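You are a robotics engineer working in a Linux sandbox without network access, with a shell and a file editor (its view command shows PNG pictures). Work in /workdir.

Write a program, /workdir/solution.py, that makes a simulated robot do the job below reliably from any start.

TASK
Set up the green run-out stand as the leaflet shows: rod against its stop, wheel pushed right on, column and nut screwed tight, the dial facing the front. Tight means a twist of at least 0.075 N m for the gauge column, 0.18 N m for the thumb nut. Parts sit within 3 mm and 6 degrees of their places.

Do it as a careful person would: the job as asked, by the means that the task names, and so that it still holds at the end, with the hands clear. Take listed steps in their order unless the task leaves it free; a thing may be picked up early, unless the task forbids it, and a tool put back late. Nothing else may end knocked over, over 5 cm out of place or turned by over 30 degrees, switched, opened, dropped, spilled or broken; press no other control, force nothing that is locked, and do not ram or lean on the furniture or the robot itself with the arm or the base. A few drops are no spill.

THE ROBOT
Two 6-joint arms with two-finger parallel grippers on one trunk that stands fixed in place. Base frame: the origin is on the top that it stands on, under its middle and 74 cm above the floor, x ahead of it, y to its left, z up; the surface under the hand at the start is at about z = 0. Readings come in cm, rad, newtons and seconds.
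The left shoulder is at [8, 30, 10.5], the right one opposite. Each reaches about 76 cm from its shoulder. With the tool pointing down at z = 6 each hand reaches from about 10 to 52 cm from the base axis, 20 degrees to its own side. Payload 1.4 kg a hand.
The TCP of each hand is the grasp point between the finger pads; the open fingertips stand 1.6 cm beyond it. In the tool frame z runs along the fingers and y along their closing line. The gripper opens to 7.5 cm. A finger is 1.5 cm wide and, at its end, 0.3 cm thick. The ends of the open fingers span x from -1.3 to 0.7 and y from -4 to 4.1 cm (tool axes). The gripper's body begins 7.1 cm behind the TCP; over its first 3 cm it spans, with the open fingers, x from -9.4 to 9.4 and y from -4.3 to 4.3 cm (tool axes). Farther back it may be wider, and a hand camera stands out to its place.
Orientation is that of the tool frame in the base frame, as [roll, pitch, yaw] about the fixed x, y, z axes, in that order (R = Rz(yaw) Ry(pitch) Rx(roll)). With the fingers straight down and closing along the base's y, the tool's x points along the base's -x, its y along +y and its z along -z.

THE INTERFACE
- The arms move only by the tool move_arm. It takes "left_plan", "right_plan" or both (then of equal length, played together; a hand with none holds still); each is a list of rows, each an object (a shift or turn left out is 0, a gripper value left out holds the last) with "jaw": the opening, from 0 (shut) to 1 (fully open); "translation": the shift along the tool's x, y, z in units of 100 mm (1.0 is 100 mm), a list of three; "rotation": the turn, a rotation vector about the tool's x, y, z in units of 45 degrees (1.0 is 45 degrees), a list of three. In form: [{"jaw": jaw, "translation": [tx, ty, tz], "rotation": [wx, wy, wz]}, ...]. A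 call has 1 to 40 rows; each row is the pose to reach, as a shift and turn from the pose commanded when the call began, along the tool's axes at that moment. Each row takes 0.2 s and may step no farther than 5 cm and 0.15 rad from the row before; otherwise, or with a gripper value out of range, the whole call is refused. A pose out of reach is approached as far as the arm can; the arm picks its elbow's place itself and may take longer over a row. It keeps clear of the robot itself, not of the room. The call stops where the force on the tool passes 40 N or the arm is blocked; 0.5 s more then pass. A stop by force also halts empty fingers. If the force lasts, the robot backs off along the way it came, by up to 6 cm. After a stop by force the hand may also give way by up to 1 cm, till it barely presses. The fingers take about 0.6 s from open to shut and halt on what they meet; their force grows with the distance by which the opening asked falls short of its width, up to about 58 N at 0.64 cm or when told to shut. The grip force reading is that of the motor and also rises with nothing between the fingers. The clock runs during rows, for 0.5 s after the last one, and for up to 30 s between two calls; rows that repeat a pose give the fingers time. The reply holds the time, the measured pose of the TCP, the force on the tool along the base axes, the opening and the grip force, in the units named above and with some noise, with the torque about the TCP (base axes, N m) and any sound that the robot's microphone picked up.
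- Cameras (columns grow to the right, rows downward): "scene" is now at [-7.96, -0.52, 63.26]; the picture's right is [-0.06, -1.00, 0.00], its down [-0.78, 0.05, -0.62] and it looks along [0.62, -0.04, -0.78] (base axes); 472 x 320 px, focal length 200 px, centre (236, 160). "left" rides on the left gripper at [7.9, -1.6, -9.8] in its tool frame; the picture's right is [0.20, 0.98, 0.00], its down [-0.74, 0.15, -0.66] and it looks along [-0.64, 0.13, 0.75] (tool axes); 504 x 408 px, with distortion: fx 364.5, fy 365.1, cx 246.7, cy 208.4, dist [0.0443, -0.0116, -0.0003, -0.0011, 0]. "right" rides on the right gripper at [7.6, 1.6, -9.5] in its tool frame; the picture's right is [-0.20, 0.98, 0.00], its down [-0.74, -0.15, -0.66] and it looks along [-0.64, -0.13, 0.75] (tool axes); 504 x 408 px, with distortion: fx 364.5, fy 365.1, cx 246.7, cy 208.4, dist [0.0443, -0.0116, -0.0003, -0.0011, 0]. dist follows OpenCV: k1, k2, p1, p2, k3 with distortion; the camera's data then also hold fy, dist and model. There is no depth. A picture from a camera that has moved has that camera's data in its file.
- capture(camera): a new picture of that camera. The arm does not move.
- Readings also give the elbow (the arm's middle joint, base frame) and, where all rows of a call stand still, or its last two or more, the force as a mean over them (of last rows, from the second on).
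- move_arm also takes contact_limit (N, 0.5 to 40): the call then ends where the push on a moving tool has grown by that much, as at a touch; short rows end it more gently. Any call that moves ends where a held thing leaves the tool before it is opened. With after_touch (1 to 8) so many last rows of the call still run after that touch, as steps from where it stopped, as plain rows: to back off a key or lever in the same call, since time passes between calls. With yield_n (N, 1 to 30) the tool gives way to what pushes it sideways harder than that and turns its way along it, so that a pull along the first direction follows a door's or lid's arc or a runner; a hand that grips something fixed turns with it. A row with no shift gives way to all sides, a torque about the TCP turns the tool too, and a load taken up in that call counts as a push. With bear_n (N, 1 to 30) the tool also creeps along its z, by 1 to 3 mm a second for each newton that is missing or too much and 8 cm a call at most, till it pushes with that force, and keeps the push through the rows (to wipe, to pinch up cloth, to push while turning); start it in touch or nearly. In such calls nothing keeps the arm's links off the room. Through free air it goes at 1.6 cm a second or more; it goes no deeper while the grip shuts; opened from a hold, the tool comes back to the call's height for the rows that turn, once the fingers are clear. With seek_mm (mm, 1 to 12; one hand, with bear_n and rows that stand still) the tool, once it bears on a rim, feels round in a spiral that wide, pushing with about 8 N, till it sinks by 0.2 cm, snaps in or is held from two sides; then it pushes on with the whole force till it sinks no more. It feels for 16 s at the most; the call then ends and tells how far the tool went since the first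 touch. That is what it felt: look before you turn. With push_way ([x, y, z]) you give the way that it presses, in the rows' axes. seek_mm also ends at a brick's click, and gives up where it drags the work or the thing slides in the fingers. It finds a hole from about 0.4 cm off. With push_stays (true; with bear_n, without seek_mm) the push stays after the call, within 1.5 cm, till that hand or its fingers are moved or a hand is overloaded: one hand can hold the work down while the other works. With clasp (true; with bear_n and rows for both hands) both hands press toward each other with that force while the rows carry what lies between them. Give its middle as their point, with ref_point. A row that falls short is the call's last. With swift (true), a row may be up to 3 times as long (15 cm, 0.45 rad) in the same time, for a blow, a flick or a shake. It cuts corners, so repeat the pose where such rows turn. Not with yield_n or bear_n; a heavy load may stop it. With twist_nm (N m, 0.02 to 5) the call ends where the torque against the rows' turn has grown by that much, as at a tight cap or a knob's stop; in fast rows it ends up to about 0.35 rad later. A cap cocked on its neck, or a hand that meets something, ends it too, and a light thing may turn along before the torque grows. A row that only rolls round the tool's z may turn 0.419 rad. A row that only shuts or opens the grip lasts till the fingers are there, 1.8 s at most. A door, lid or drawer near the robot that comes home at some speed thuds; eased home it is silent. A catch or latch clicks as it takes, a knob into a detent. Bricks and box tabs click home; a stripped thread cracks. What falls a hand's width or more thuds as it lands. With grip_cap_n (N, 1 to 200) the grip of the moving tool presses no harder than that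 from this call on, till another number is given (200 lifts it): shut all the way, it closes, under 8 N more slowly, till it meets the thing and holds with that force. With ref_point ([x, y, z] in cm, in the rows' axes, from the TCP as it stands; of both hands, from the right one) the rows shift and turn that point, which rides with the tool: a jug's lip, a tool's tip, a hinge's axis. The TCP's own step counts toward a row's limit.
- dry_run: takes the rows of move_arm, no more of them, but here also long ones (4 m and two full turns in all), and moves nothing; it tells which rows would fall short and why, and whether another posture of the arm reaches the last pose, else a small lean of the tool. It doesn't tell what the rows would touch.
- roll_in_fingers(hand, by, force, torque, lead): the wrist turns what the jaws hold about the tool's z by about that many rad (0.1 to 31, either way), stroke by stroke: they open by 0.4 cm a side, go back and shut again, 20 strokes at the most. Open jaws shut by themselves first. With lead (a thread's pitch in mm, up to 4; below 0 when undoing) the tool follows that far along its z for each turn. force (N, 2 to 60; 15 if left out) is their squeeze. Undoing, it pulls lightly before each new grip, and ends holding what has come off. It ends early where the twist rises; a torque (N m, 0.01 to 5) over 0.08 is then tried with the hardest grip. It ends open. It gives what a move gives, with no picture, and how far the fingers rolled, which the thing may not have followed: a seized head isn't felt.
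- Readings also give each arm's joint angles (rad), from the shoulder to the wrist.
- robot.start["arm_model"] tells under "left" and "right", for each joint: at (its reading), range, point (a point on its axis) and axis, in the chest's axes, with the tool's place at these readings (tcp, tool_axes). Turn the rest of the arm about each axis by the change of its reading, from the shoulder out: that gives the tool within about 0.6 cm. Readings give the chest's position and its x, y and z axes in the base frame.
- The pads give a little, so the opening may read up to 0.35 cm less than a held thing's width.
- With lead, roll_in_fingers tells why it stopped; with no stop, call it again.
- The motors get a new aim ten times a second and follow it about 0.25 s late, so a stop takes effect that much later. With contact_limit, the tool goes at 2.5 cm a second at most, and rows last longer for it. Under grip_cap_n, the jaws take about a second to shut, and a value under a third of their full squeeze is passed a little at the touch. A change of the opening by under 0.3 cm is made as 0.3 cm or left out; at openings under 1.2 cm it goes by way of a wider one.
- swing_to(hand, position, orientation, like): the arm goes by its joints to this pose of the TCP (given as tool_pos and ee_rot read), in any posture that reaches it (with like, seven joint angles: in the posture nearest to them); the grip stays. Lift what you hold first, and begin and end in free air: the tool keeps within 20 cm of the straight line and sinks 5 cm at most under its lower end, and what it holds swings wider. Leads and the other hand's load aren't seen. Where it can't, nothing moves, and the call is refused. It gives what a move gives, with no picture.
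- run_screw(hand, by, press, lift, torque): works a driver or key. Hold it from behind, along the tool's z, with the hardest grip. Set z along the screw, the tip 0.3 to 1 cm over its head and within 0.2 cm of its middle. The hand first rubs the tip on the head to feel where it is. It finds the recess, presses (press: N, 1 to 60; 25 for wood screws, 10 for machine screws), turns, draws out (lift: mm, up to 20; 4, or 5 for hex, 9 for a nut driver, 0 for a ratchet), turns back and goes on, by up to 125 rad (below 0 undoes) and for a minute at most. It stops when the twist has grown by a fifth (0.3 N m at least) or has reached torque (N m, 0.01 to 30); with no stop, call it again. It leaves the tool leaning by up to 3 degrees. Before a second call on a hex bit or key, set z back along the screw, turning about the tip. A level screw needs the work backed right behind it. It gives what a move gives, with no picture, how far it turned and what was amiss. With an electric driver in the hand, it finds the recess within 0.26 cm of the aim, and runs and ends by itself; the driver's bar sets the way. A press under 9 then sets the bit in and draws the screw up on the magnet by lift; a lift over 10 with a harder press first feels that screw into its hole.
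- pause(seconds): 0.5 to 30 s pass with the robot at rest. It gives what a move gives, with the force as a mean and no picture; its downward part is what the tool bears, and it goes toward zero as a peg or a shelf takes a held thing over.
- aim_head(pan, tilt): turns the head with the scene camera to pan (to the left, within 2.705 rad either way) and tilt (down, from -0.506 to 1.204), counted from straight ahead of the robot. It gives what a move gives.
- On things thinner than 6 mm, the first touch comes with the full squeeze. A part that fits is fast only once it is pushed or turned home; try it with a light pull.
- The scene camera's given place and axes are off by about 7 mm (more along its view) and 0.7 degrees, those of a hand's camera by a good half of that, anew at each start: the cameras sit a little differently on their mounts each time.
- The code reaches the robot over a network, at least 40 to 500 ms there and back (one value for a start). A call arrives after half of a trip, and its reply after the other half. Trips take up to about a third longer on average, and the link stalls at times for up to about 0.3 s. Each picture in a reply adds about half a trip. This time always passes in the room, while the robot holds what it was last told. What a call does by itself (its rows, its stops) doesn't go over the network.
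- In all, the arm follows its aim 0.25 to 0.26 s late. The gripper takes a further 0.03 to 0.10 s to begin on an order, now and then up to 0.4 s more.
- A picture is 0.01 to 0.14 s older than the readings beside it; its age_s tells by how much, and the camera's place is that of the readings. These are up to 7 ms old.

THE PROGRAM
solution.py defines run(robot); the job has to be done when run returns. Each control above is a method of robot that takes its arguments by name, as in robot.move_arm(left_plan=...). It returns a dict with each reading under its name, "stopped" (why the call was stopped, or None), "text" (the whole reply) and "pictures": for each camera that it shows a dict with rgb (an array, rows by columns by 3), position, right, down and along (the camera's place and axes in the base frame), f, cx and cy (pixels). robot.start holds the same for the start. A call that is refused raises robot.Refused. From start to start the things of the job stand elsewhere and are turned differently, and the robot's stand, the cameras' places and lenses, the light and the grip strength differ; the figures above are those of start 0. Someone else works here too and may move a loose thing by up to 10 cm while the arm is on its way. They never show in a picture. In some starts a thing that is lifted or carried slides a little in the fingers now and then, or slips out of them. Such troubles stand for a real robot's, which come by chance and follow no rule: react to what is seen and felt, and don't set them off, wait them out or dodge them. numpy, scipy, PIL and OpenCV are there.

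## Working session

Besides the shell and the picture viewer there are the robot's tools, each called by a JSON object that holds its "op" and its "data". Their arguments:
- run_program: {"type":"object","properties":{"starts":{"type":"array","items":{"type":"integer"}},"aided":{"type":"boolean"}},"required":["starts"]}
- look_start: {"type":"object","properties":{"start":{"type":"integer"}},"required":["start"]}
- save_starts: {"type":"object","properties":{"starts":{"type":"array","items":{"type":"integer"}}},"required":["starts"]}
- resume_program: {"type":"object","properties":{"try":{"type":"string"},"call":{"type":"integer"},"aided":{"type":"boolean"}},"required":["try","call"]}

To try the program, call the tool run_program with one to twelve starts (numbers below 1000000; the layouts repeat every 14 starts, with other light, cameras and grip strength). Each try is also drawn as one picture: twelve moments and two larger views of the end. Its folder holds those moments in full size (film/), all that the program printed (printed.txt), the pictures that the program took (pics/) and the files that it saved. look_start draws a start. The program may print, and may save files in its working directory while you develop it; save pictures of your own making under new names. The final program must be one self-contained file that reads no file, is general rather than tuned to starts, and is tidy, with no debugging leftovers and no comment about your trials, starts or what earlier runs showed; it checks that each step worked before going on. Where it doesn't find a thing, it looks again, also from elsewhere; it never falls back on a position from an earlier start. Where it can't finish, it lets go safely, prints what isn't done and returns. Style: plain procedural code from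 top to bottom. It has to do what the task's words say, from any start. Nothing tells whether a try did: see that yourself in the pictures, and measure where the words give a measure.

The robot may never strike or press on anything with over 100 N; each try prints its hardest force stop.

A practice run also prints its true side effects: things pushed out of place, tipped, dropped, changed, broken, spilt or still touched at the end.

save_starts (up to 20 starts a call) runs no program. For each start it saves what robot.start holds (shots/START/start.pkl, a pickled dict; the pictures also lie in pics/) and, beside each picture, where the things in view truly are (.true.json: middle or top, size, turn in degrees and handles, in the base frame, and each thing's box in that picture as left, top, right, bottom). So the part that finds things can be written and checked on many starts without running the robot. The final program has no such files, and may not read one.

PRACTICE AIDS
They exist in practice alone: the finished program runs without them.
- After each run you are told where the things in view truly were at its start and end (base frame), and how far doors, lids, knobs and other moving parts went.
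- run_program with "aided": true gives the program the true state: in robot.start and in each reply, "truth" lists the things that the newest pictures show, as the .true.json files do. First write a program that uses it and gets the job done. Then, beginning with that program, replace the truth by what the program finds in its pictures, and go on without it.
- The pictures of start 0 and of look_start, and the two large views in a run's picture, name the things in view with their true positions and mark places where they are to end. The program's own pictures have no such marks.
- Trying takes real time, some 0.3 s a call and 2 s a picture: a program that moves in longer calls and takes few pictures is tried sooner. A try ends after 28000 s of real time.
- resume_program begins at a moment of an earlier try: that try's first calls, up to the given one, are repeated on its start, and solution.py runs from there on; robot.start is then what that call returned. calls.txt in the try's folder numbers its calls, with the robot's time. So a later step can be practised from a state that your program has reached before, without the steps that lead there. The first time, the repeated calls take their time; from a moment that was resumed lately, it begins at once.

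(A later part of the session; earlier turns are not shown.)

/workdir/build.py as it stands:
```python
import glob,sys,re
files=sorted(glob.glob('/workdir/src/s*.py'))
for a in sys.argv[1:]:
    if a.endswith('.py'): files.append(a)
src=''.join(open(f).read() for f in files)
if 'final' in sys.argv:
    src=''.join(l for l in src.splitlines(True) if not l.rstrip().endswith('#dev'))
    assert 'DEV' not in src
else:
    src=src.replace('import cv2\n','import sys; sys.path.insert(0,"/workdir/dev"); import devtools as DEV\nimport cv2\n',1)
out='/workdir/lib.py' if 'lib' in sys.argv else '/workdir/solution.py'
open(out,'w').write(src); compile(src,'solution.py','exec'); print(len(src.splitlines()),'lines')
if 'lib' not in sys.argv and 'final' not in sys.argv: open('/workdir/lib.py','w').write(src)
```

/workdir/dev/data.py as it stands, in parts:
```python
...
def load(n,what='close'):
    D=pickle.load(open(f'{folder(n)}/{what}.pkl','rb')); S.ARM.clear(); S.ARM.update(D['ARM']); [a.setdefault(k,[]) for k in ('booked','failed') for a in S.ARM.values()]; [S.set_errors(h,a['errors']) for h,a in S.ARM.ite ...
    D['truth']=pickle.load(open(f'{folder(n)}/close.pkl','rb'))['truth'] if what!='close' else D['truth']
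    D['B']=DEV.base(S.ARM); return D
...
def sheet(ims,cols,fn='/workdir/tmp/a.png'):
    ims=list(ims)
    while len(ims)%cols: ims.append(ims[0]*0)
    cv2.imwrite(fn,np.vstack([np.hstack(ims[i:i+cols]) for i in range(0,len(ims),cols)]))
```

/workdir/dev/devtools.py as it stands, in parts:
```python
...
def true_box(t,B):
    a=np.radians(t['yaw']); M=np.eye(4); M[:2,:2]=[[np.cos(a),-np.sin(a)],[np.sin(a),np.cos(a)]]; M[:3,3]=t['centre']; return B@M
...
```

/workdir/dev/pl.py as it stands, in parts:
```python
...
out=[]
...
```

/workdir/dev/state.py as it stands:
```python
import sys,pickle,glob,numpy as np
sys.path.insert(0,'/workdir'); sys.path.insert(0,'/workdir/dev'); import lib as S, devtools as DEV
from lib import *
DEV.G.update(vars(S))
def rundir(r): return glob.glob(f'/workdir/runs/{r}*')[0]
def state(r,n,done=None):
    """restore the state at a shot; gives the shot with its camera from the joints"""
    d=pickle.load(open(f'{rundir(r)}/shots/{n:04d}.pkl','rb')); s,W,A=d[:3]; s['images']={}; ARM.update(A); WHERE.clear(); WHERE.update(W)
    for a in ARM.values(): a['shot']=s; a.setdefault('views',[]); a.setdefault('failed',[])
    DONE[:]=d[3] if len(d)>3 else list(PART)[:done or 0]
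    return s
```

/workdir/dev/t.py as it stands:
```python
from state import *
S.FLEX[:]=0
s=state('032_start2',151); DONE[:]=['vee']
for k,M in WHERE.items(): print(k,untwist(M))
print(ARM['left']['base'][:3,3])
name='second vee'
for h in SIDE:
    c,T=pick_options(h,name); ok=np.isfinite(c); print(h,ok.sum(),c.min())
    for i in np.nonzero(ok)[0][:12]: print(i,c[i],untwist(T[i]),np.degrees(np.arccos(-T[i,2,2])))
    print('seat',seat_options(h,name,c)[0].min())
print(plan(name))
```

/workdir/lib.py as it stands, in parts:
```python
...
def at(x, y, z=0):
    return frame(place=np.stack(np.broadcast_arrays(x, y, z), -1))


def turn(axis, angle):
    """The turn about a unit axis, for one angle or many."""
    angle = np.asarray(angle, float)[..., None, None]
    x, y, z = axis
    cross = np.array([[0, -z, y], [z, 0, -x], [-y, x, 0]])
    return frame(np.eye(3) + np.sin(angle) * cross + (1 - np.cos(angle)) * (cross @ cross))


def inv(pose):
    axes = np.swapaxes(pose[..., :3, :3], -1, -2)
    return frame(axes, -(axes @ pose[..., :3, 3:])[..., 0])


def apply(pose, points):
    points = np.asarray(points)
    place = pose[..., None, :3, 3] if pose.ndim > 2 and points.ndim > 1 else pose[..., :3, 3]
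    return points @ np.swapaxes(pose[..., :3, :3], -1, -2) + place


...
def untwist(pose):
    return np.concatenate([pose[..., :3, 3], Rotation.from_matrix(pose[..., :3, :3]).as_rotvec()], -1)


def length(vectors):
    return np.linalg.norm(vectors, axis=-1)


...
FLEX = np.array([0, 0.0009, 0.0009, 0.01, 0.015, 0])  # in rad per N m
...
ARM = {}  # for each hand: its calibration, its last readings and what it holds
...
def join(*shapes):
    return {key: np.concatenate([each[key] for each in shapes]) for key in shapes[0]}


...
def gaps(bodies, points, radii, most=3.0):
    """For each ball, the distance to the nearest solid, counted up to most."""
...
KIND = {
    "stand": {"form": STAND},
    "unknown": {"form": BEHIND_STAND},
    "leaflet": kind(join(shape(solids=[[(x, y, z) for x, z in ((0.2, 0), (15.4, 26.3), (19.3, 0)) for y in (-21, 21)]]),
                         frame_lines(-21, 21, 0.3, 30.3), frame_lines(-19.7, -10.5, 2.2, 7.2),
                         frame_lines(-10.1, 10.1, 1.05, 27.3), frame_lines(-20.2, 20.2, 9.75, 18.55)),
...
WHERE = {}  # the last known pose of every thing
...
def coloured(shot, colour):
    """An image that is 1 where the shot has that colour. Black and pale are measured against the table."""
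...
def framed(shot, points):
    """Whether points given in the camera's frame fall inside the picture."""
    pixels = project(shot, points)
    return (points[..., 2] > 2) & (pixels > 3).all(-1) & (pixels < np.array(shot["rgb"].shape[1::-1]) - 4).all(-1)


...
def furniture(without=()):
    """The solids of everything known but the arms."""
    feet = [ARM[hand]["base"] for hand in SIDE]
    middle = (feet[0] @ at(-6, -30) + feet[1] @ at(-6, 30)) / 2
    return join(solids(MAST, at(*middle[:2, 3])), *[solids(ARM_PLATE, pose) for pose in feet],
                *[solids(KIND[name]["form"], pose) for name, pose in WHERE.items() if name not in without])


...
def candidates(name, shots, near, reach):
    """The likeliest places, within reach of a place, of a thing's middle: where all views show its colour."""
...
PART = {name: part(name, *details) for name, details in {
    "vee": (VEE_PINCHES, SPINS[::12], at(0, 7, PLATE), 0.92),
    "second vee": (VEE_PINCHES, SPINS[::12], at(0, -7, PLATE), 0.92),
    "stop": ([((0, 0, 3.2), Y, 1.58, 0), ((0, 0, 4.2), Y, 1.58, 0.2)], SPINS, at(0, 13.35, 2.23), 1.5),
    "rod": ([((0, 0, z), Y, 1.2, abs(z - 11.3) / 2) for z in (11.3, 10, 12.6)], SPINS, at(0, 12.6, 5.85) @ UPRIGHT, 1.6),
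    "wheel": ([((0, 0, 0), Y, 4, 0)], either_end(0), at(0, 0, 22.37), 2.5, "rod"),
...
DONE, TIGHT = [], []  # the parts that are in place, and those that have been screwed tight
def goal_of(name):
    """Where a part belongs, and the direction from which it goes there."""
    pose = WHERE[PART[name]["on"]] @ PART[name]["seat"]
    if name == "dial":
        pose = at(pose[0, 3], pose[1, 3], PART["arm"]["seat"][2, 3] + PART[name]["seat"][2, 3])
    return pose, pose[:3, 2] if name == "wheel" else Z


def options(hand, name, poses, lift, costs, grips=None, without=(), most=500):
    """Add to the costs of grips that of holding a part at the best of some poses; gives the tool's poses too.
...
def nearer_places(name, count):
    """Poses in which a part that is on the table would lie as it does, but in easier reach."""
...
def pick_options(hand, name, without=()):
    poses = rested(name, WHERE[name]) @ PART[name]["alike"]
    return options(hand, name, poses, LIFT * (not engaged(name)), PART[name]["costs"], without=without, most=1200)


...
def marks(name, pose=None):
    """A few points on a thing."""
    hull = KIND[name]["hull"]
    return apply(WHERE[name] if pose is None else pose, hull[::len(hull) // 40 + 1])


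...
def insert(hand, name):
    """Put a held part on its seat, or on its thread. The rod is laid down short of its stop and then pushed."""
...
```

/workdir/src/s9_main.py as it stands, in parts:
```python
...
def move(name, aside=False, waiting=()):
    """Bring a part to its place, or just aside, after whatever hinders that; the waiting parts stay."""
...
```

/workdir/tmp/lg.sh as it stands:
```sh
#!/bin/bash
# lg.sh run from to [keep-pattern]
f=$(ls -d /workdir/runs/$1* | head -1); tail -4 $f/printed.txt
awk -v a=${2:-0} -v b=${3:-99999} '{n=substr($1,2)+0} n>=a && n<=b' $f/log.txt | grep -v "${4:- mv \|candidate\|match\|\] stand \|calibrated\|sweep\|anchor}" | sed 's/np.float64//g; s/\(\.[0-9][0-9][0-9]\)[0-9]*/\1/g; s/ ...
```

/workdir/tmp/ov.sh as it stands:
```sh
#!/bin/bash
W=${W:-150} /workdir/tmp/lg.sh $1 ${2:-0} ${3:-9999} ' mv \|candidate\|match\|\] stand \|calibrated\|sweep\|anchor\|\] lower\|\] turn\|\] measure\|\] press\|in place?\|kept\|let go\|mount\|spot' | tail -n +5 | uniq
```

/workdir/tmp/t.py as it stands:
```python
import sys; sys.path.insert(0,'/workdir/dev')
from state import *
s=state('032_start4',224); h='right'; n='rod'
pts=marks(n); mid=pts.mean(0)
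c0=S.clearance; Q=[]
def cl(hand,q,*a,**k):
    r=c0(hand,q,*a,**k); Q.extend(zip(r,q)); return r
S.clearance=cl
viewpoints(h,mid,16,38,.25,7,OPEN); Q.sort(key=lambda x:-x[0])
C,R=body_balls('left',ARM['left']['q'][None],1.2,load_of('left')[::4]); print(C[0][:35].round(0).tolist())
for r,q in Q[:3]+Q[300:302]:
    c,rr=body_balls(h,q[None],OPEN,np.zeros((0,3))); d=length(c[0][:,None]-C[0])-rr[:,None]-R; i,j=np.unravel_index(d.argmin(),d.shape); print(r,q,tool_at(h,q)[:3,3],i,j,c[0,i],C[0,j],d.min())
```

```bash
cd /workdir/dev && export OMP_NUM_THREADS=1 OPENBLAS_NUM_THREADS=1 && cat >> t.py <<'E'
h='left'; c,T=pick_options(h,name)
for p in nearer_places(name,8): print(untwist(p), options(h,name,p@PART[name]['alike'],2*Z,c,None,(),40)[0].min())
print(marks(name)[:,2].min())
E
python t.py | tail -10; python det.py 13 dial -v | cut -c1-150; python det.py 1 9 nut -v | cut -c1-150
```

```text
       [0., 0., 0., 1.]]), 'place': None}
[26.227 33.966  0.058 -0.003 -0.02   0.919] inf
[31.569 33.848  0.058 -0.003 -0.02   0.919] inf
[30.78  33.41   0.058 -0.003 -0.02   0.919] inf
[28.51  29.73   0.058 -0.003 -0.02   0.919] inf
[27.093 36.303  0.058 -0.003 -0.02   0.919] inf
[28.746 29.531  0.058 -0.003 -0.02   0.919] inf
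[29.512 30.112  0.058 -0.003 -0.02   0.919] inf
[29.815 34.308  0.058 -0.003 -0.02   0.919] inf
0.46454396627426553
[0 0s cpu2]   candidate dial [-5.4 -5.4  1. ] 0.47
[0 0s cpu9]    match 0.237 [-6.062 -6.336  4.27   1.123 -0.122  0.077]
[0 0s cpu9]   candidate dial [-5.4 -3.6  1. ] 0.452
[0 0s cpu16]    match 0.194 [-4.852 -2.576  4.539  1.38   0.18  -0.066]
[0 0s cpu16]   candidate dial [-5.4 -1.2  1. ] 0.441
[0 0s cpu23]    match 0.114 [-5.153 -0.741  3.568 -0.189  1.605 -2.692]
[0 0s cpu23]   candidate dial [-5.4  9.6  1. ] 0.416
[0 0s cpu30]    match 0.226 [-6.06   8.972  5.034  1.157 -0.129 -0.086]
[0 0s cpu30]   candidate dial [-5.4 13.2  1. ] 0.41
[0 0s cpu37]    match 0.182 [-3.393 14.224  0.743 -0.867  1.236  0.977]
[0 0s cpu37]   candidate dial [ 2.4 27.6  1. ] 0.407
[0 0s cpu44]    match 0.338 [ 4.557 28.763  0.962  0.53   1.695 -0.257]
[0 0s cpu44]   candidate dial [ -5.4 -13.8   1. ] 0.406
[0 0s cpu51]    match 0.113 [ -5.281 -13.442   2.438   0.028   1.716  -2.37 ]
[0 0s cpu51]   candidate dial [-5.4  0.6  1. ] 0.405
[0 0s cpu58]    match 0.082 [-4.866 -0.663  2.626  1.944  0.251 -0.014]
13 dia 34(34)!!59 58s
[0 0s cpu2]   candidate nut [ -1.8 -24.    1. ] 0.369
[0 0s cpu3]    match 0.488 [ -1.761 -24.239  -0.014   0.003   0.014   0.017]
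[0 0s cpu3]   candidate nut [40.8 31.8  3. ] 0.307
[0 0s cpu4]    match 0.017 [39.351 30.175  0.693  0.222 -2.168 -2.101]
[0 0s cpu4]   candidate nut [ 41.4 -31.8   3. ] 0.252
[0 0s cpu5]    match 0.067 [ 40.41  -33.313   0.522  -0.033   0.003  -0.198]
[0 0s cpu5]   candidate nut [-36.  -23.4   3. ] 0.252
[0 0s cpu5]    match 0.167 [-36.287 -25.569   1.35    0.535  -1.94   -1.92 ]
[0 0s cpu5]   candidate nut [40.2 30.   3. ] 0.247
[0 0s cpu5]    match 0.046 [40.62  30.129  1.431  1.263 -1.073 -1.055]
[0 0s cpu5]   candidate nut [ 38.4 -43.2   3. ] 0.224
[0 0s cpu6]    match 0.056 [ 40.41  -42.688   0.274  -0.      0.016   0.168]
[0 0s cpu6]   candidate nut [ 41.4 -29.4   3. ] 0.216
[0 0s cpu6]    match 0.042 [ 40.914 -29.96    0.051   0.001   0.027   0.26 ]
[0 0s cpu6]   candidate nut [ 39.  -32.4   3. ] 0.214
[0 0s cpu7]    match 0.066 [ 40.478 -33.336   0.452  -0.005   0.004  -0.151]
1 nut 49(17) 6s
[0 0s cpu10]   candidate nut [-13.2 -10.8   1. ] 0.559
[0 0s cpu11]    match 0.482 [-13.028 -10.596  -0.033  -0.052   0.005  -0.005]
[0 0s cpu11]   candidate nut [41.4 25.2  3. ] 0.312
[0 0s cpu11]    match 0.114 [44.326 25.765  1.624  1.429 -0.725 -0.753]
[0 0s cpu11]   candidate nut [41.4 30.   3. ] 0.293
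[0 0s cpu12]    match 0.236 [44.442 28.789  1.617  0.919 -1.551 -1.626]
[0 0s cpu12]   candidate nut [41.4 45.6  3. ] 0.283
[0 0s cpu12]    match 0.02 [41.588 45.154  1.374  1.21  -1.21  -1.207]
[0 0s cpu12]   candidate nut [41.4 42.6  3. ] 0.28
[0 0s cpu13]    match 0.02 [41.547 42.997  1.339  1.216 -1.149 -1.148]
[0 0s cpu13]   candidate nut [41.4 47.4  3. ] 0.277
[0 0s cpu13]    match 0.02 [41.634 47.776  1.348  1.207 -1.202 -1.211]
[0 0s cpu13]   candidate nut [41.4 36.   3. ] 0.277
[0 0s cpu13]    match 0.122 [44.488 37.862  1.352  1.552 -0.252 -0.26 ]
[0 0s cpu13]   candidate nut [-31.8 -12.    3. ] 0.251
[0 0s cpu13]    match 0.026 [-30.926 -12.599   1.372   0.269   2.092   2.104]
9 nut 48(24) 6s
```

```bash
cd /workdir/dev && export OMP_NUM_THREADS=1 OPENBLAS_NUM_THREADS=1 && cat > t2.py <<'E'
from data import *
from lib import *
DEV.say=lambda *a:None
n=13; D=load(n,'survey'); WHERE.update(pickle.load(open(f'/workdir/tmp/det{n}.pkl','rb'))); WHERE.pop('dial',0)
T=DEV.true_box(D['truth']['dial'],D['B'])[:3,3]; print(T,D['truth']['dial'])
for i,p in zip(range(40),candidates('dial',D['shots'],(0,0),100)):
    if length(p-T)<5: print(i,p)
h=DEV.S['heat'][0]; im=cv2.resize(np.clip(h[::-1,::-1]*400,0,255).astype(np.uint8),(600,420))
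ims=[cv2.cvtColor(im,cv2.COLOR_GRAY2BGR)]
for s in D['shots']:
    if framed(s,apply(inv(s['camera']),T)): ims.append(cv2.resize(np.hstack([s['rgb'][::-1,::-1,::-1],np.dstack([coloured(s,'black')[::-1,::-1]*255]*3).astype(np.uint8)]),(600,420)))
sheet(ims[:6],2)
E
python t2.py
```

```text
[-13.997 -27.313   1.   ] {'name': 'dial gauge', 'centre': [14.1, -31.2, 1.0], 'size': [5.2, 2.0, 10.9], 'yaw': -23.0, 'tilt': 90, 'foot_top_z': [0.0, 2.0]}
8 [-15. -30.   1.]
10 [-13.8 -27.    3. ]
22 [-16.2 -31.8   1. ]
24 [-13.2 -25.2   5. ]
30 [-16.8 -27.    1. ]
39 [-18.6 -28.8   1. ]
```

View /workdir/tmp/a.png

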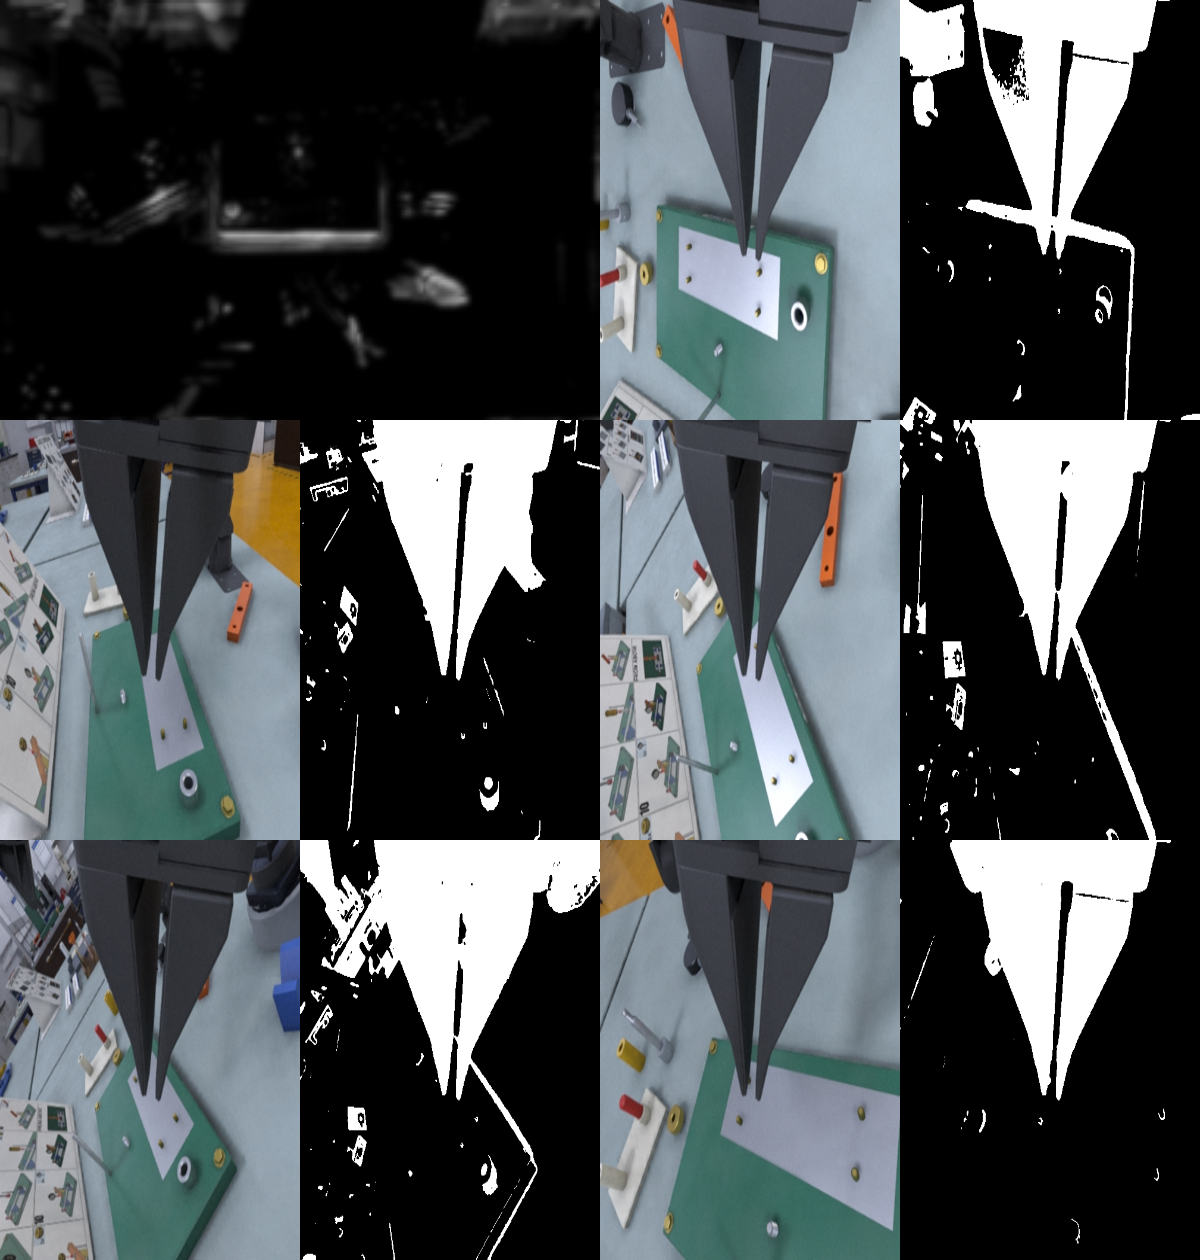

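```bash
cd /workdir && export OMP_NUM_THREADS=1 OPENBLAS_NUM_THREADS=1 && python - <<'E'
import sys; sys.path.insert(0,'tmp'); from sub import sub
sub('s7','size = 4 if thing["colour"] == "pale" else 1','size = {"cradle": 4, "board": 4, "dial": 2, "wheel": 2}.get(name, 1)')
E
python build.py lib; cd dev; python det.py 0 1 2 3 4 5 6 7 8 9 10 11 12 13 dial wheel > ../tmp/o1 &
cd /workdir/dev; cat > t.py <<'E'
from state import *
S.FLEX[:]=0
s=state('032_start2',151); DONE[:]=['vee']; name='second vee'; h='left'
for k in list(WHERE): 
    if k not in('stand',name): WHERE.pop(k)
b=ARM[h]['base'][:3,3]
for nm,rest in (('second vee',0),('sleeve',0),('stop',0),('dial',0),('column',1),('arm',0),('nut',0),('wheel',0)):
  WHERE.pop(name,0); name=nm; print(name)
  for d in (14,17,20,50,54,56,58,60,62,64,66):
    row=''
    for yaw in np.radians(np.arange(0,360,15)):
        WHERE[name]=at(*(b+d*np.array([np.cos(.3),np.sin(.3),0])))@turn(Z,yaw+.3)@at(*-apply(KIND[name]['rests'][rest],KIND[name]['middle'])[:2])@KIND[name]['rests'][rest]
        c,T=pick_options(h,name); row+='.' if c.min()==np.inf else str(int(min(c.min(),9)))
    print(' ',d,row)
E
python t.py; wait; cat ../tmp/o1
```

```text
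2020 lines
second vee
  14 110000000111110000000111
  17 000000000001000000000001
  20 000000000000000000000000
  50 111111111111111111111111
  54 111111111111111111111111
  56 111122222111111122222111
  58 111322222311111322222311
  60 22.3322233.222.3322233.2
  62 ....33333.......33333...
  64 .....334.........334....
  66 ......5...........5.....
sleeve
  14 000000000000000000000000
  17 000000000000000000000000
  20 000000000000000000000000
  50 111111111111111111111111
  54 111111111111111111111111
  56 111111111111111111111111
  58 111111111111111111111111
  60 222222222222222222222222
  62 222222222222222222222222
  64 222222222222222222222222
  66 444444444444444444444444
stop
  14 000000000000000000000000
  17 000000000000000000000000
  20 000000000000000000000000
  50 111111111111111111111111
  54 111111111111111111111111
  56 111111111111111111111111
  58 111111111111111111111111
  60 111111111111111111111111
  62 222222222222222222222222
  64 222222222222222222222222
  66 ........................
dial
  14 111111111111111111111111
  17 111111111111111111111111
  20 111111111111111111111111
  50 222222222222222222222222
  54 222222222222222222222222
  56 222223332222222223332222
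  58 222333333322222333333322
  60 333333.33333333333.33333
  62 4554....645545547...6455
  64 .........8777778........
  66 ..........88888.........
column
  14 111111111111111122111111
  17 111111111111111111111111
  20 111111111111111111111111
  50 222111111122222111111122
  54 222222222222222222222222
  56 322222222222322222222222
  58 333222222233333322222333
  60 353322222334343332223334
  62 ...3322233..544333333344
  64 ....44444........333....
  66 ..................4.....
arm
  14 221122222233221122222222
  17 211111111122211111111112
  20 111111111111111111111111
  50 222234.43222222234.43222
  54 33333...333333333...3333
  56 33333...333333333...3333
  58 3334.....4333334.....433
  60 334.......43334.......43
  62 445.......44444.......54
  64 4..........545..........
  66 ........................
nut
  14 111111111111111111111111
  17 111111111111111111111111
  20 111111111111111111111111
  50 222222222222222222222222
  54 222222222222222222222222
  56 222222222222222222222222
  58 222222222222222222222222
  60 222222222222222222222222
  62 444444444444444444444444
  64 ........................
  66 ........................
wheel
  14 000112210000000112210000
  17 000001000000000001000000
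  20 000000000000000000000000
  50 111111111111111111111111
  54 211111111111211111111111
  56 322111111122322111111122
  58 332211111223332211111223
  60 333222222233333222222233
  62 .34322.22343.34322.22343
  64 ..4.......4...4.......4.
  66 ..5.......5...5.......5.
0 dia 62 whe 66 10s
1 dia 65 whe 77 10s
2 dia 57 whe 75 10s
3 dia 64 whe 69 10s
4 dia 60 whe 77 9s
5 dia 55 whe 84 7s
6 dia 57 whe 69 46s
7 dia 65 whe 74 11s
8 dia 60 whe 70 11s
9 dia 61 whe 74 14s
10 dia 58 whe 73 12s
11 dia 58 whe 83 13s
12 dia 62 whe 78 11s
13 dia 60 whe 71 11s
```

```bash
cd /workdir/dev && export OMP_NUM_THREADS=1 OPENBLAS_NUM_THREADS=1 && python det.py 13 dial && (python pl.py 0 1 2 3 4 5 6 > ../tmp/o1 2>&1 &  python pl.py 7 8 9 10 11 12 13 > ../tmp/o2 2>&1; wait); cat ../tmp/o1 ../tmp/o2
```

```text
13 dia 60 9s
0 dia:r9.9/10+ vee:l1.9/0>0 sec:l2.3/20>20 sto:r1.8/20>20 rod:l1.6/18>18 whe:l3.8/10>31 col:r12.4/13+ col:r5.4/37+ col:r1.1/10>10s4.0 sle:r1.8/30>30 arm:r3.6/20>20 nut:r2.8/20>20s3.0 dia:r4.5/30>60t1.3/0.4 dia:r0.7/30t1.0/1.0 32s
1 vee:l1.4/10>10 sec:r2.2/20>20 sto:r2.5/30>30 rod:l1.7/0>15 whe:l2.7/0>30 col:r12.1/3+ col:r5.7/37+ col:l1.0/10>10s4.0 sle:l2.0/30>30 arm:r4.3/30>30 nut:l3.6/20>20s2.8 dia:r3.2/41>50t-0.5/-0.2 dia:l0.7/30t-0.4/-0.4 24s
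2 vee:l1.4/0>0 sec:l2.6/20>20 sto:r2.8/40>40 rod:l1.4/0>15 whe:l2.6/0>15 col:r12.5/7+ col:r5.6/37+ col:l1.3/20>20s3.8 sle:r2.2/40>40 arm:r10.4/20+ arm:r5.2/40>40 nut:l3.0/20>20s3.2 dia:r5.0/30>63t0.8/0.1 dia:l0.7/20t0.7/0.7 25s
3 vee:l1.6/0>0 sec:r2.3/20>20 sto:r1.8/20>20 rod:l1.4/10>18 whe:l3.2/10>31 col:r11.7/3+ col:r5.4/37+ col:r1.2/10>10s4.0 sle:r1.7/30>30 arm:r8.0/10+ arm:r3.7/20>20 nut:r3.0/20>20s2.9 dia:r11.5/17+ dia:r2.9/30>60t0.0/0.0 30s
4 vee:r1.4/10>10 sec:r1.7/10>10 sto:r1.6/20>20 rod:r2.8/33>30 whe:r4.0/20>20 col:r0.7/10>10s4.0 sle:r1.8/20>20 arm:r8.3/0+ arm:r3.8/10>10 nut:r2.1/10>10s4.0 dia:r6.3/10>81t2.4/0.1 dia:r1.0/30t2.3/2.3 18s
5 vee:l1.8/0>0 sec:l2.5/0>0 sto:r3.1/40>40 rod:l2.9/31>18 whe:l2.6/0>15 col:r6.2/37+ col:l1.4/20>20s3.9 sle:l1.5/20>20 arm:r7.6/10+ arm:l3.4/20>20 nut:l2.5/10>10s3.7 dia:r5.1/20>70t1.0/0.0 dia:l0.7/30t1.0/1.0 22s
6 vee:l1.6/10>10 sec:l2.2/20>20 sto:r1.8/20>20 rod:l1.6/10>18 whe:l3.8/10>31 col:r1.3/10>10s4.0 sle:r1.7/30>30 arm:l8.7/10+ arm:r4.0/20>20 nut:r3.2/20>20s2.7 dia:r5.3/20>75t1.3/0.1 dia:r0.8/30t1.2/1.2 16s
7 vee:l1.7/10>10 sec:l2.1/20>20 sto:r2.1/30>30 rod:l1.2/10>18 whe:l2.8/0>30 col:r12.5/15+ col:r5.9/37+ col:l1.3/10>10s4.0 sle:r1.8/30>30 dia:r6.9/1+ arm:r4.0/30>30 nut:l3.0/20>20s2.8 dia:r3.5/36>70t0.0/0.0 33s
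8 vee:l1.8/20>20 sec:l5.2/30+ sec:l1.9/10>10 sto:r2.1/30>30 rod:l1.6/18>18 whe:l3.1/0>30 col:r1.6/20>20s3.2 sle:r1.8/30>30 dia:r9.3/34+ arm:r4.0/30>30 nut:l3.3/20>20s2.6 dia:l4.6/40>54t-1.0/-0.4 dia:l0.8/30t-0.6/-0.6 21s
9 vee:l1.6/10>10 sec:r2.8/20>20 sto:r1.8/20>20 rod:l1.9/15>15 whe:l3.6/10>31 col:r1.3/10>10s4.0 sle:r1.8/30>30 arm:l4.1/30>30 nut:r3.0/20>20s2.8 dia:r15.3/15+ dia:r1.7/20>50t0.0/0.0 20s
10 vee:l1.5/10>10 sec:l1.9/20>20 sto:r1.9/20>20 rod:l1.6/18>18 whe:l3.2/0>30 col:r12.2/15+ col:r5.4/37+ col:r1.1/10>10s4.0 sle:r2.2/30>30 arm:r3.7/20>20 nut:r2.8/20>20s2.9 dia:r4.2/30>60t1.3/0.5 dia:l0.7/30t0.8/0.8 25s
11 vee:l1.8/0>0 sec:l1.6/10>10 sto:r2.6/40>40 rod:l1.6/0>15 whe:l2.7/0>30 col:r12.9/3+ col:r6.2/37+ col:l0.9/10>10s4.0 sle:r2.1/30>30 dia:r6.8/19+ arm:r9.8/10+ arm:l3.6/20>20 nut:l2.7/20>20s3.1 dia:r3.2/30>60t0.0/0.0 28s
12 vee:l1.4/10>10 sec:l1.4/10>10 sto:l2.0/20>20 rod:l1.8/18>10 whe:l2.8/10>10 col:r5.8/37+ col:l1.0/10>10s4.0 sle:l1.4/20>20 arm:r8.4/10+ arm:l3.6/20>20 nut:l2.1/10>10s4.0 dia:r7.1/30>72t0.8/0.1 dia:l0.8/20t0.7/0.7 24s
13 vee:l1.7/20>20 sec:l3.4/30>30 sto:r1.8/20>20 rod:l1.4/10>18 whe:l3.3/10>31 col:r1.0/10>10s4.0 sle:r1.7/30>30 arm:r3.9/20>20 nut:r2.9/20>20s2.9 dia:r5.8/30>63t1.3/0.4 dia:r0.7/30t1.0/1.0 16s
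```

```bash
cd /workdir && export OMP_NUM_THREADS=1 OPENBLAS_NUM_THREADS=1 && python build.py && cp -r src tmp/src_033 && cd dev && cat > mc.py <<'E'
import sys; args=sys.argv[1:]; sys.argv[1:]=[]
from pl import *
rng=np.random.default_rng(int(args[0])); order=list(S.PART)
for n in map(int,args[1:]):
    D=load(n,'survey'); W0=pickle.load(open(f'/workdir/tmp/det{n}.pkl','rb'))
    for A in S.ARM.values(): A['q']=np.array([-0.8,-0.35,1.45,1.3,np.pi/2,0])
    for i,name in enumerate(order):
        for k in range(3):
            S.WHERE.clear(); S.WHERE.update(W0); S.DONE[:]=[]; S.TIGHT[:]=[]; out.clear()
            for A in S.ARM.values(): A['failed']=[]
            low=S.apply(W0[name],S.KIND[name]['hull'])[:,2].min()
            if low>0.5: break
            for e in order[:i]: S.WHERE[e]=S.goal_of(e)[0]; S.DONE.append(e)
            for tries in range(50):
                a=rng.uniform(0,6.283); d=rng.uniform(5,10); P=S.at(d*np.cos(a),d*np.sin(a),-low)@W0[name]
                if S.gaps(S.furniture((name,)),S.apply(P,S.KIND[name]['hull']),0).min()>1.5: break
            S.WHERE[name]=P; t=time.process_time(); p=S.marks(name).mean(0); dist=min(S.length(p[:2]-A['base'][:2,3]) for A in S.ARM.values())
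            try: S.move(name); res='ok'
            except S.Trouble as e: res='FAIL'
            print(n,name,res,p.round(1),round(dist,1),' '.join(out),f'{time.process_time()-t:.0f}s',flush=True)
E
nohup python mc.py 1 0 1 2 3 4 5 6 7 8 9 10 11 12 13 > ../tmp/mc1.txt 2>&1 &
```

```text
2020 lines
```

{"op": "run_program", "data": {"starts": [15,16,18,19,20], "aided": true}}

```text
start 15: the program ran to its end; ended at 1857 s after 884 calls; force stops 0; side effects: none; picture: runs/033_start15/film.png
truly, at the start (base frame, cm): dowelled vee block middle [17.0, 8.3, 2.3], turned 19.0 degrees; dowelled vee block middle [15.3, 20.5, 2.3], turned 17.0 degrees; end stop middle [41.6, -22.6, 3.7], turned -122.0 degrees; test rod middle [43.2, 38.0, 3.2], turned -101.0 degrees; turning wheel middle [35.8, 35.4, 4.2], turned -101.0 degrees; height sleeve middle [7.8, -15.4, 2.5], turned 155.0 degrees; gauge arm middle [20.0, -5.7, 0.7], turned -12.0 degrees; dial gauge middle [51.4, -35.6, 2.6], turned 23.0 degrees; gauge column middle [29.8, -28.3, 1.0], turned 42.0 degrees; thumb nut middle [28.2, -17.7, 0.8], turned -93.0 degrees; gauge board middle [44.9, -24.7, 2.8], turned -122.0 degrees; cradle board middle [39.8, 38.7, 1.6], turned -101.0 degrees; leaflet middle [61.4, 11.0, 13.3], turned -89.0 degrees
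truly, at the end (base frame, cm): dowelled vee block middle [30.0, -0.5, 4.5], turned 90.0 degrees; dowelled vee block middle [30.0, 13.5, 4.5], turned -90.0 degrees; end stop middle [30.0, 20.0, 4.9], turned -124.0 degrees; test rod middle [30.0, 7.2, 5.9], turned -90.0 degrees; turning wheel middle [30.1, -3.2, 5.8], turned -90.0 degrees; gauge arm middle [36.0, 6.5, 10.1], turned -90.0 degrees; dial gauge middle [51.4, -35.6, 2.6], turned 23.0 degrees; thumb nut middle [29.5, -16.0, 0.8], turned 130.0 degrees; gauge board middle [44.8, -24.7, 2.8], turned -121.0 degrees; cradle board middle [39.5, 38.8, 1.6], turned -101.0 degrees; leaflet middle [61.4, 11.0, 13.3], turned -89.0 degrees
Trying again: the nut has slipped out of the fingers.
Stopped, as the nut could not be moved where it should go. Not done: nut, dial.

start 16: the program ran to its end; ended at 1613 s after 808 calls; force stops 0; side effects: none; picture: runs/033_start16/film.png
truly, at the start (base frame, cm): dowelled vee block middle [54.0, 42.7, 2.3], turned 150.0 degrees; test rod middle [39.3, 44.8, 3.2], turned -83.0 degrees; turning wheel middle [33.2, 40.0, 4.2], turned -83.0 degrees; dial gauge middle [37.8, -12.3, 1.0], turned -136.0 degrees; gauge board middle [33.2, -21.7, 2.8], turned -86.0 degrees; cradle board middle [35.9, 44.4, 1.6], turned -83.0 degrees; leaflet middle [56.9, 10.6, 13.3], turned -90.0 degrees
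truly, at the end (base frame, cm): dowelled vee block middle [25.0, 4.5, 4.5], turned 90.0 degrees; dowelled vee block middle [25.0, 18.5, 4.5], turned -90.0 degrees; test rod middle [25.0, 12.2, 5.9], turned -90.0 degrees; turning wheel middle [25.1, 1.8, 5.8], turned -90.0 degrees; height sleeve middle [32.0, 11.5, 6.9], turned -104.0 degrees; gauge arm middle [31.0, 11.5, 10.1], turned -89.0 degrees; dial gauge middle [25.0, 11.4, 12.0], turned 90.0 degrees; gauge column middle [32.0, 11.5, 7.3], turned -74.0 degrees; thumb nut middle [32.0, 11.5, 11.6], turned -84.0 degrees; gauge board middle [33.1, -21.7, 2.8], turned -86.0 degrees; cradle board middle [35.9, 44.4, 1.6], turned -83.0 degrees; leaflet middle [56.9, 10.6, 13.3], turned -90.0 degrees
Trying again: the right hand is held back.
The stand is set up.

start 18: the program ran to its end; ended at 1678 s after 765 calls; force stops 0; side effects: none; picture: runs/033_start18/film.png
truly, at the start (base frame, cm): dowelled vee block middle [16.7, 12.2, 2.3], turned -7.0 degrees; dowelled vee block middle [14.7, -0.8, 2.3], turned -105.0 degrees; test rod middle [47.4, 11.9, 3.2], turned -101.0 degrees; turning wheel middle [40.1, 9.2, 4.2], turned -101.0 degrees; height sleeve middle [35.5, -68.2, 2.5], turned 5.0 degrees; gauge arm middle [9.0, -47.1, 0.7], turned -8.0 degrees; dial gauge middle [22.7, -63.5, 1.0], turned -20.0 degrees; gauge column middle [27.7, -54.6, 5.1], turned -104.0 degrees; leaflet middle [56.4, -28.6, 13.3], turned -88.0 degrees; cradle board middle [44.0, 12.5, 1.6], turned -101.0 degrees; gauge board middle [43.0, -58.7, 2.8], turned -109.0 degrees
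truly, at the end (base frame, cm): dowelled vee block middle [30.0, -16.5, 4.5], turned -90.0 degrees; dowelled vee block middle [30.0, -30.5, 4.5], turned 90.0 degrees; end stop middle [30.0, -10.1, 4.9], turned -62.0 degrees; test rod middle [30.0, -22.8, 5.9], turned -90.0 degrees; turning wheel middle [30.0, -33.2, 5.8], turned 90.0 degrees; height sleeve middle [37.0, -23.5, 6.9], turned 78.0 degrees; gauge arm middle [36.0, -23.5, 10.1], turned -90.0 degrees; dial gauge middle [30.1, -23.6, 12.0], turned -91.0 degrees; gauge column middle [37.0, -23.5, 7.3], turned -31.0 degrees; thumb nut middle [37.0, -23.5, 11.6], turned -52.0 degrees; leaflet middle [56.4, -28.6, 13.3], turned -88.0 degrees; cradle board middle [44.0, 12.5, 1.6], turned -101.0 degrees; gauge board middle [43.1, -58.6, 2.8], turned -110.0 degrees
The stand is set up.

start 19: the program ran to its end; ended at 1611 s after 805 calls; force stops 0; side effects: none; picture: runs/033_start19/film.png
truly, at the start (base frame, cm): end stop middle [45.1, -21.8, 3.6], turned 141.0 degrees; test rod middle [40.9, 47.1, 3.2], turned -115.0 degrees; gauge board middle [47.1, -22.9, 2.8], turned -104.0 degrees; cradle board middle [37.7, 48.5, 1.6], turned -115.0 degrees; leaflet middle [60.0, 5.8, 13.3], turned -93.0 degrees
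truly, at the end (base frame, cm): dowelled vee block middle [30.0, 18.5, 4.5], turned -90.0 degrees; dowelled vee block middle [30.0, 4.5, 4.5], turned -90.0 degrees; end stop middle [30.0, 25.0, 4.9], turned -117.0 degrees; test rod middle [30.0, 12.2, 5.9], turned -90.0 degrees; turning wheel middle [30.0, 1.8, 5.8], turned 90.0 degrees; height sleeve middle [37.0, 11.5, 6.9], turned -1.0 degrees; gauge arm middle [36.0, 11.5, 10.1], turned -90.0 degrees; dial gauge middle [30.0, 11.5, 12.0], turned -92.0 degrees; gauge column middle [37.0, 11.5, 7.3], turned -41.0 degrees; thumb nut middle [37.0, 11.5, 11.6], turned -76.0 degrees; leaflet middle [60.0, 5.8, 13.3], turned -93.0 degrees
Trying again: the left arm finds no free way.
Trying again: the left hand is held back.
Trying again: the left hand is held back.
The stand is set up.

start 20: the program ran to its end; ended at 1742 s after 783 calls; force stops 0; side effects: none; picture: runs/033_start20/film.png
truly, at the start (base frame, cm): test rod middle [41.6, 25.5, 3.2], turned -96.0 degrees; height sleeve middle [38.3, -27.4, 2.5], turned 89.0 degrees; gauge arm middle [48.3, 9.5, 0.7], turned -4.0 degrees; dial gauge middle [46.2, -31.6, 1.0], turned 153.0 degrees; cradle board middle [38.2, 25.8, 1.6], turned -96.0 degrees; gauge board middle [32.1, -39.1, 2.8], turned -89.0 degrees; leaflet middle [62.2, -5.6, 13.3], turned -90.0 degrees
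truly, at the end (base frame, cm): dowelled vee block middle [30.0, 3.5, 4.5], turned -90.0 degrees; dowelled vee block middle [30.0, -10.5, 4.5], turned -90.0 degrees; end stop middle [30.0, 10.0, 4.9], turned -70.0 degrees; test rod middle [30.0, -2.8, 5.9], turned -90.0 degrees; turning wheel middle [30.0, -13.2, 5.8], turned -90.0 degrees; height sleeve middle [37.0, -3.5, 6.9], turned 74.0 degrees; gauge arm middle [36.0, -3.5, 10.1], turned -90.0 degrees; dial gauge middle [30.1, -3.5, 12.0], turned -91.0 degrees; gauge column middle [37.0, -3.5, 7.3], turned -51.0 degrees; thumb nut middle [37.0, -3.5, 11.6], turned -109.0 degrees; cradle board middle [37.9, 25.9, 1.6], turned -97.0 degrees; gauge board middle [32.1, -39.1, 2.8], turned -89.0 degrees
Trying again: the right arm finds no free way.
The stand is set up.
```

```bash
cd /workdir; W=150 tmp/ov.sh 033_start15 480 | head -70; echo; W=150 tmp/ov.sh 033_start16 640; grep -c . tmp/mc1.txt; grep FAIL tmp/mc1.txt | cut -c1-150
```

```text
[515 1150s] look sleeve 0.878 [-22.262 -21.872 0.01 0.005 -0. -0.03 ] ((0.072), (0.006))
[515 1150s] plan sleeve False [] 1.968 left [-22.11 -21.741 3.663 2.661 1.056 -0.713] False
[518 1161s] stand-off sleeve 0.783 0.156 0.005 [-22.108 -21.907 0.01 -0. 0. -0.022]
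[527 1173s] gripped sleeve 2.5 2.56
[532 1188s] held sleeve [ 7.064 -0.252 19.259 0.814 3.03 -0.02 ]
[550 1212s] inserted sleeve 0 0.007
[558 1231s] look sleeve 0.805 [ 7.005 0.05 9.349 0.737 3.05 -0.011] ((0.152), (0.006))
[563 1244s] look arm 0.865 [ -9.749 -11.144 0.001 0.004 0.004 1.355] ((0.054), (0.007))
[563 1244s] plan arm False [] 4.339 right [-10.099 -12.756 1.826 -1.691 2.102 0.453] False
[565 1250s] stand-off arm 0.758 0.045 0.006 [ -9.758 -11.187 0.002 -0. 0. 1.352]
[571 1259s] gripped arm 2.12 2.2
[577 1272s] held arm [ 6.683 0.297 14.404 0.009 0.005 0.018]
[590 1289s] inserted arm 0 -0.035
[598 1306s] look arm 0.764 [ 7.005 -0.033 9.386 -0.007 -0.001 -0. ] ((0.103), (0.021))
[603 1322s] look nut 0.8 [ -1.785 -24.255 -0.028 -0.004 0.017 -0.006] ((0.030), (0.011))
[603 1322s] plan nut False [] 3.563 left [ -1.985 -23.869 2.114 1.422 2.446 -0.251] False
[606 1332s] stand-off nut 0.699 0.096 0.017 [ -1.69 -24.301 -0.028 0. -0. 0.061]
[609 1338s] gripped nut 2.69 2.8
[611 1341s] trouble the nut has slipped out of the fingers
[619 1359s] look nut 0.031 [ -0.82 -24.683 0.031 -0.02 -0.015 -0.114] ((1.005), (0.024))
[619 1359s] search nut 14 0.774 [ -1.226 -28.289 1.64 3.136 0.054 0.008]
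[623 1367s] look nut 0.773 [ -1.195 -28.299 1.597 3.136 0.05 -0.012] ((0.050), (0.012))
[623 1367s] plan nut False [] 18.916 right [ -1.203 -28.305 1.82 -0.765 -3.047 0. ] [ -0.709 -24.288 1.583 3.136 0.05 -0.012]
[625 1375s] stand-off nut 0.616 0.095 0.009 [ -1.214 -28.209 1.597 3.141 0.026 0. ]
[628 1380s] gripped nut 2.69 2.8
[631 1386s] held nut [ -0.657 -24.282 3.917 0.844 -3.008 0.01 ]
[647 1408s] look nut 0.765 [ -0.658 -24.25 1.546 0.822 -3.023 -0.002] ((0.242), (0.000))
[647 1408s] plan nut False [] 18.943 right [ -0.667 -24.251 1.82 -1.191 -2.907 -0. ] [ 0.156 -24.341 1.582 0.822 -3.023 -0.002]
[649 1415s] stand-off nut 0.702 0.082 0.009 [ -0.585 -24.273 1.546 0.809 -3.036 -0. ]
[654 1422s] gripped nut 2.67 2.8
[657 1427s] held nut [ -0.031 -24.365 3.903 -0.003 3.14 -0.009]
[671 1450s] look nut 0.775 [ 0.09 -24.358 1.614 0.054 -3.14 -0.019] ((0.118), (0.014))
[671 1450s] plan nut False [] 18.871 right [ 0.088 -24.346 1.82 -1.524 -2.747 -0. ] [ -0.439 -23.786 1.586 0.054 -3.14 -0.019]
[673 1461s] stand-off nut 0.65 0.132 0.012 [ 0.09 -24.218 1.614 0.037 -3.141 0. ]
[677 1467s] gripped nut 2.69 2.8
[680 1476s] held nut [ -0.29 -23.765 3.787 -2.247 2.177 0.01 ]
[694 1497s] look nut 0.789 [ -0.475 -23.755 1.54 2.16 -2.261 -0.02 ] ((0.134), (0.021))
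[694 1497s] plan nut False [] 19.054 right [ -0.495 -23.756 1.82 2.684 -1.632 -0. ] [ -1.729 -25.771 1.597 2.16 -2.261 -0.02 ]
[696 1502s] stand-off nut 0.765 0.053 0.019 [ -0.436 -23.759 1.541 2.126 -2.313 0. ]
[699 1507s] gripped nut 2.67 2.8
[702 1514s] held nut [ -1.645 -25.858 3.731 -0.05 -3.117 -0.015]
[718 1542s] look nut 0.809 [ -1.872 -25.755 1.51 -0.088 -3.136 0.003] ((0.171), (0.012))
[718 1542s] plan nut False [] 18.878 right [ -1.877 -25.757 1.82 -0.497 -3.102 -0. ] [ -0.175 -23.747 1.576 -0.088 -3.136 0.003]
[720 1549s] stand-off nut 0.677 0.05 0.005 [ -1.916 -25.728 1.51 0.223 3.134 -0. ]
[725 1556s] gripped nut 2.69 2.8
[728 1561s] held nut [ -0.269 -23.806 3.661 1.632 2.678 -0.015]
[743 1586s] look nut 0.804 [ -0.187 -23.736 1.597 -1.666 -2.641 -0. ] ((0.057), (0.015))
[743 1586s] plan nut False [] 18.736 right [ -0.204 -23.725 1.82 -1.677 -2.657 -0. ] [ -0.937 -22.547 1.596 -1.666 -2.641 -0. ]
[745 1597s] stand-off nut 0.687 0.032 0.019 [ -0.171 -23.713 1.597 -1.674 -2.659 0. ]
[751 1606s] gripped nut 2.69 2.8
[754 1610s] held nut [ -0.755 -22.623 3.656 -0.913 -2.965 -0.029]
[770 1636s] look nut 0.761 [ -0.921 -22.389 1.552 0.878 3.015 -0.021] ((0.111), (0.024))
[770 1636s] plan nut False [] 18.782 right [ -0.924 -22.403 1.82 -1.264 -2.876 -0. ] [ 0.033 -22.726 1.589 0.878 3.015 -0.021]
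[772 1642s] stand-off nut 0.662 0.043 0.014 [ -0.888 -22.424 1.553 0.836 3.028 0. ]
[777 1649s] gripped nut 2.67 2.8
[780 1657s] held nut [ 0.189 -22.698 3.925 -1.834 2.522 0.003]
[796 1681s] look nut 0.756 [ 0.012 -22.684 1.575 1.852 -2.527 0.008] ((0.144), (0.008))
[796 1681s] plan nut False [] 18.921 right [ 0.008 -22.694 1.82 -1.63 -2.686 -0. ] [ -2.064 -24.147 1.584 1.852 -2.527 0.008]
[798 1688s] stand-off nut 0.687 0.033 0.01 [ 0.042 -22.683 1.575 -1.889 2.51 0. ]
[802 1694s] gripped nut 2.69 2.8
[805 1702s] held nut [ -1.902 -23.965 3.888 1.854 -2.532 0.013]
[820 1727s] look nut 0.792 [ -2.088 -24.145 1.513 1.873 -2.515 0.001] ((0.093), (0.003))
[820 1727s] plan nut False [] 19.083 right [ -2.092 -24.149 1.82 -0.857 -3.023 -0. ] [ 0.348 -25.857 1.578 1.873 -2.515 0.001]
[822 1739s] stand-off nut 0.636 0.055 0.006 [ -2.058 -24.193 1.513 -1.84 2.546 -0. ]
[826 1745s] gripped nut 2.67 2.8
[829 1751s] held nut [ 0.528 -25.88 3.799 1.144 -2.925 0. ]
[843 1773s] look nut 0.796 [ 0.278 -25.906 1.533 1.15 -2.914 0.028] ((0.136), (0.013))
[843 1773s] plan nut False [] 18.872 right [ 0.276 -25.927 1.82 -1.616 -2.694 -0. ] [ -0.598 -24.004 1.597 1.15 -2.914 0.028]
[845 1780s] stand-off nut 0.667 0.032 0.02 [ 0.293 -25.947 1.534 -1.202 2.902 0. ]
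[848 1786s] gripped nut 2.69 2.8

[663 1346s] gripped nut 2.68 2.8
[673 1367s] gripped nut 2.68 2.8
[684 1389s] gripped nut 2.68 2.8
[696 1413s] gripped nut 2.68 2.8
[710 1436s] gripped nut 2.68 2.8
[725 1460s] gripped nut 2.68 2.8
[741 1485s] gripped nut 2.68 2.8
[756 1509s] gripped nut 2.68 2.8
[764 1523s] look nut 0.669 [ 7.016 -0.066 10.77 -0.008 0.011 0.805] ((0.092), (0.014))
[769 1541s] look dial 0.569 [ 11.431 -22.329 1.063 -1.744 0.766 1.764] ((0.265), (3.100))
[769 1541s] plan dial False [] 3.974 left [ 10.863 -22.085 1.971 0.528 2.572 -0.141] False
[772 1551s] stand-off dial 0.553 0.148 0.031 [ 11.301 -22.25 1.063 -1.761 0.728 1.761]
[778 1559s] gripped dial 5.25 5.25
[784 1574s] held dial [ 0.044 -0.123 19.314 -0.007 0.015 -0.005]
[794 1586s] inserted dial 0 2.426
[807 1606s] look dial 0.527 [-0.008 -0.05 14.164 -0.005 0.006 0.007] ((0.097), (0.009))
285
1 second vee FAIL [-15.1  22.8   2.6] 9.0 ! ! ! ! ! ! ! ! ! ! ! ! 18s
3 dial FAIL [15.7  3.5  1.4] 49.7 ! ! ! ! ! ! ! ! ! ! ! ! 51s
3 dial FAIL [13.1  3.6  1.4] 47.6 ! ! ! ! ! ! ! ! ! ! ! ! 44s
11 arm FAIL [ 23.1 -38.9   0.8] 47.2 ! ! ! ! ! ! ! ! ! ! ! ! 9s
11 arm FAIL [ 24.  -39.6   0.8] 48.2 ! ! ! ! ! ! ! ! ! ! ! ! 9s
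13 second vee FAIL [29.7 15.2  2.6] 56.7 ! ! ! ! ! ! ! ! ! ! ! ! 19s
13 second vee FAIL [32.3 15.5  2.6] 59.1 ! ! ! ! ! ! ! ! ! ! ! ! 19s
```

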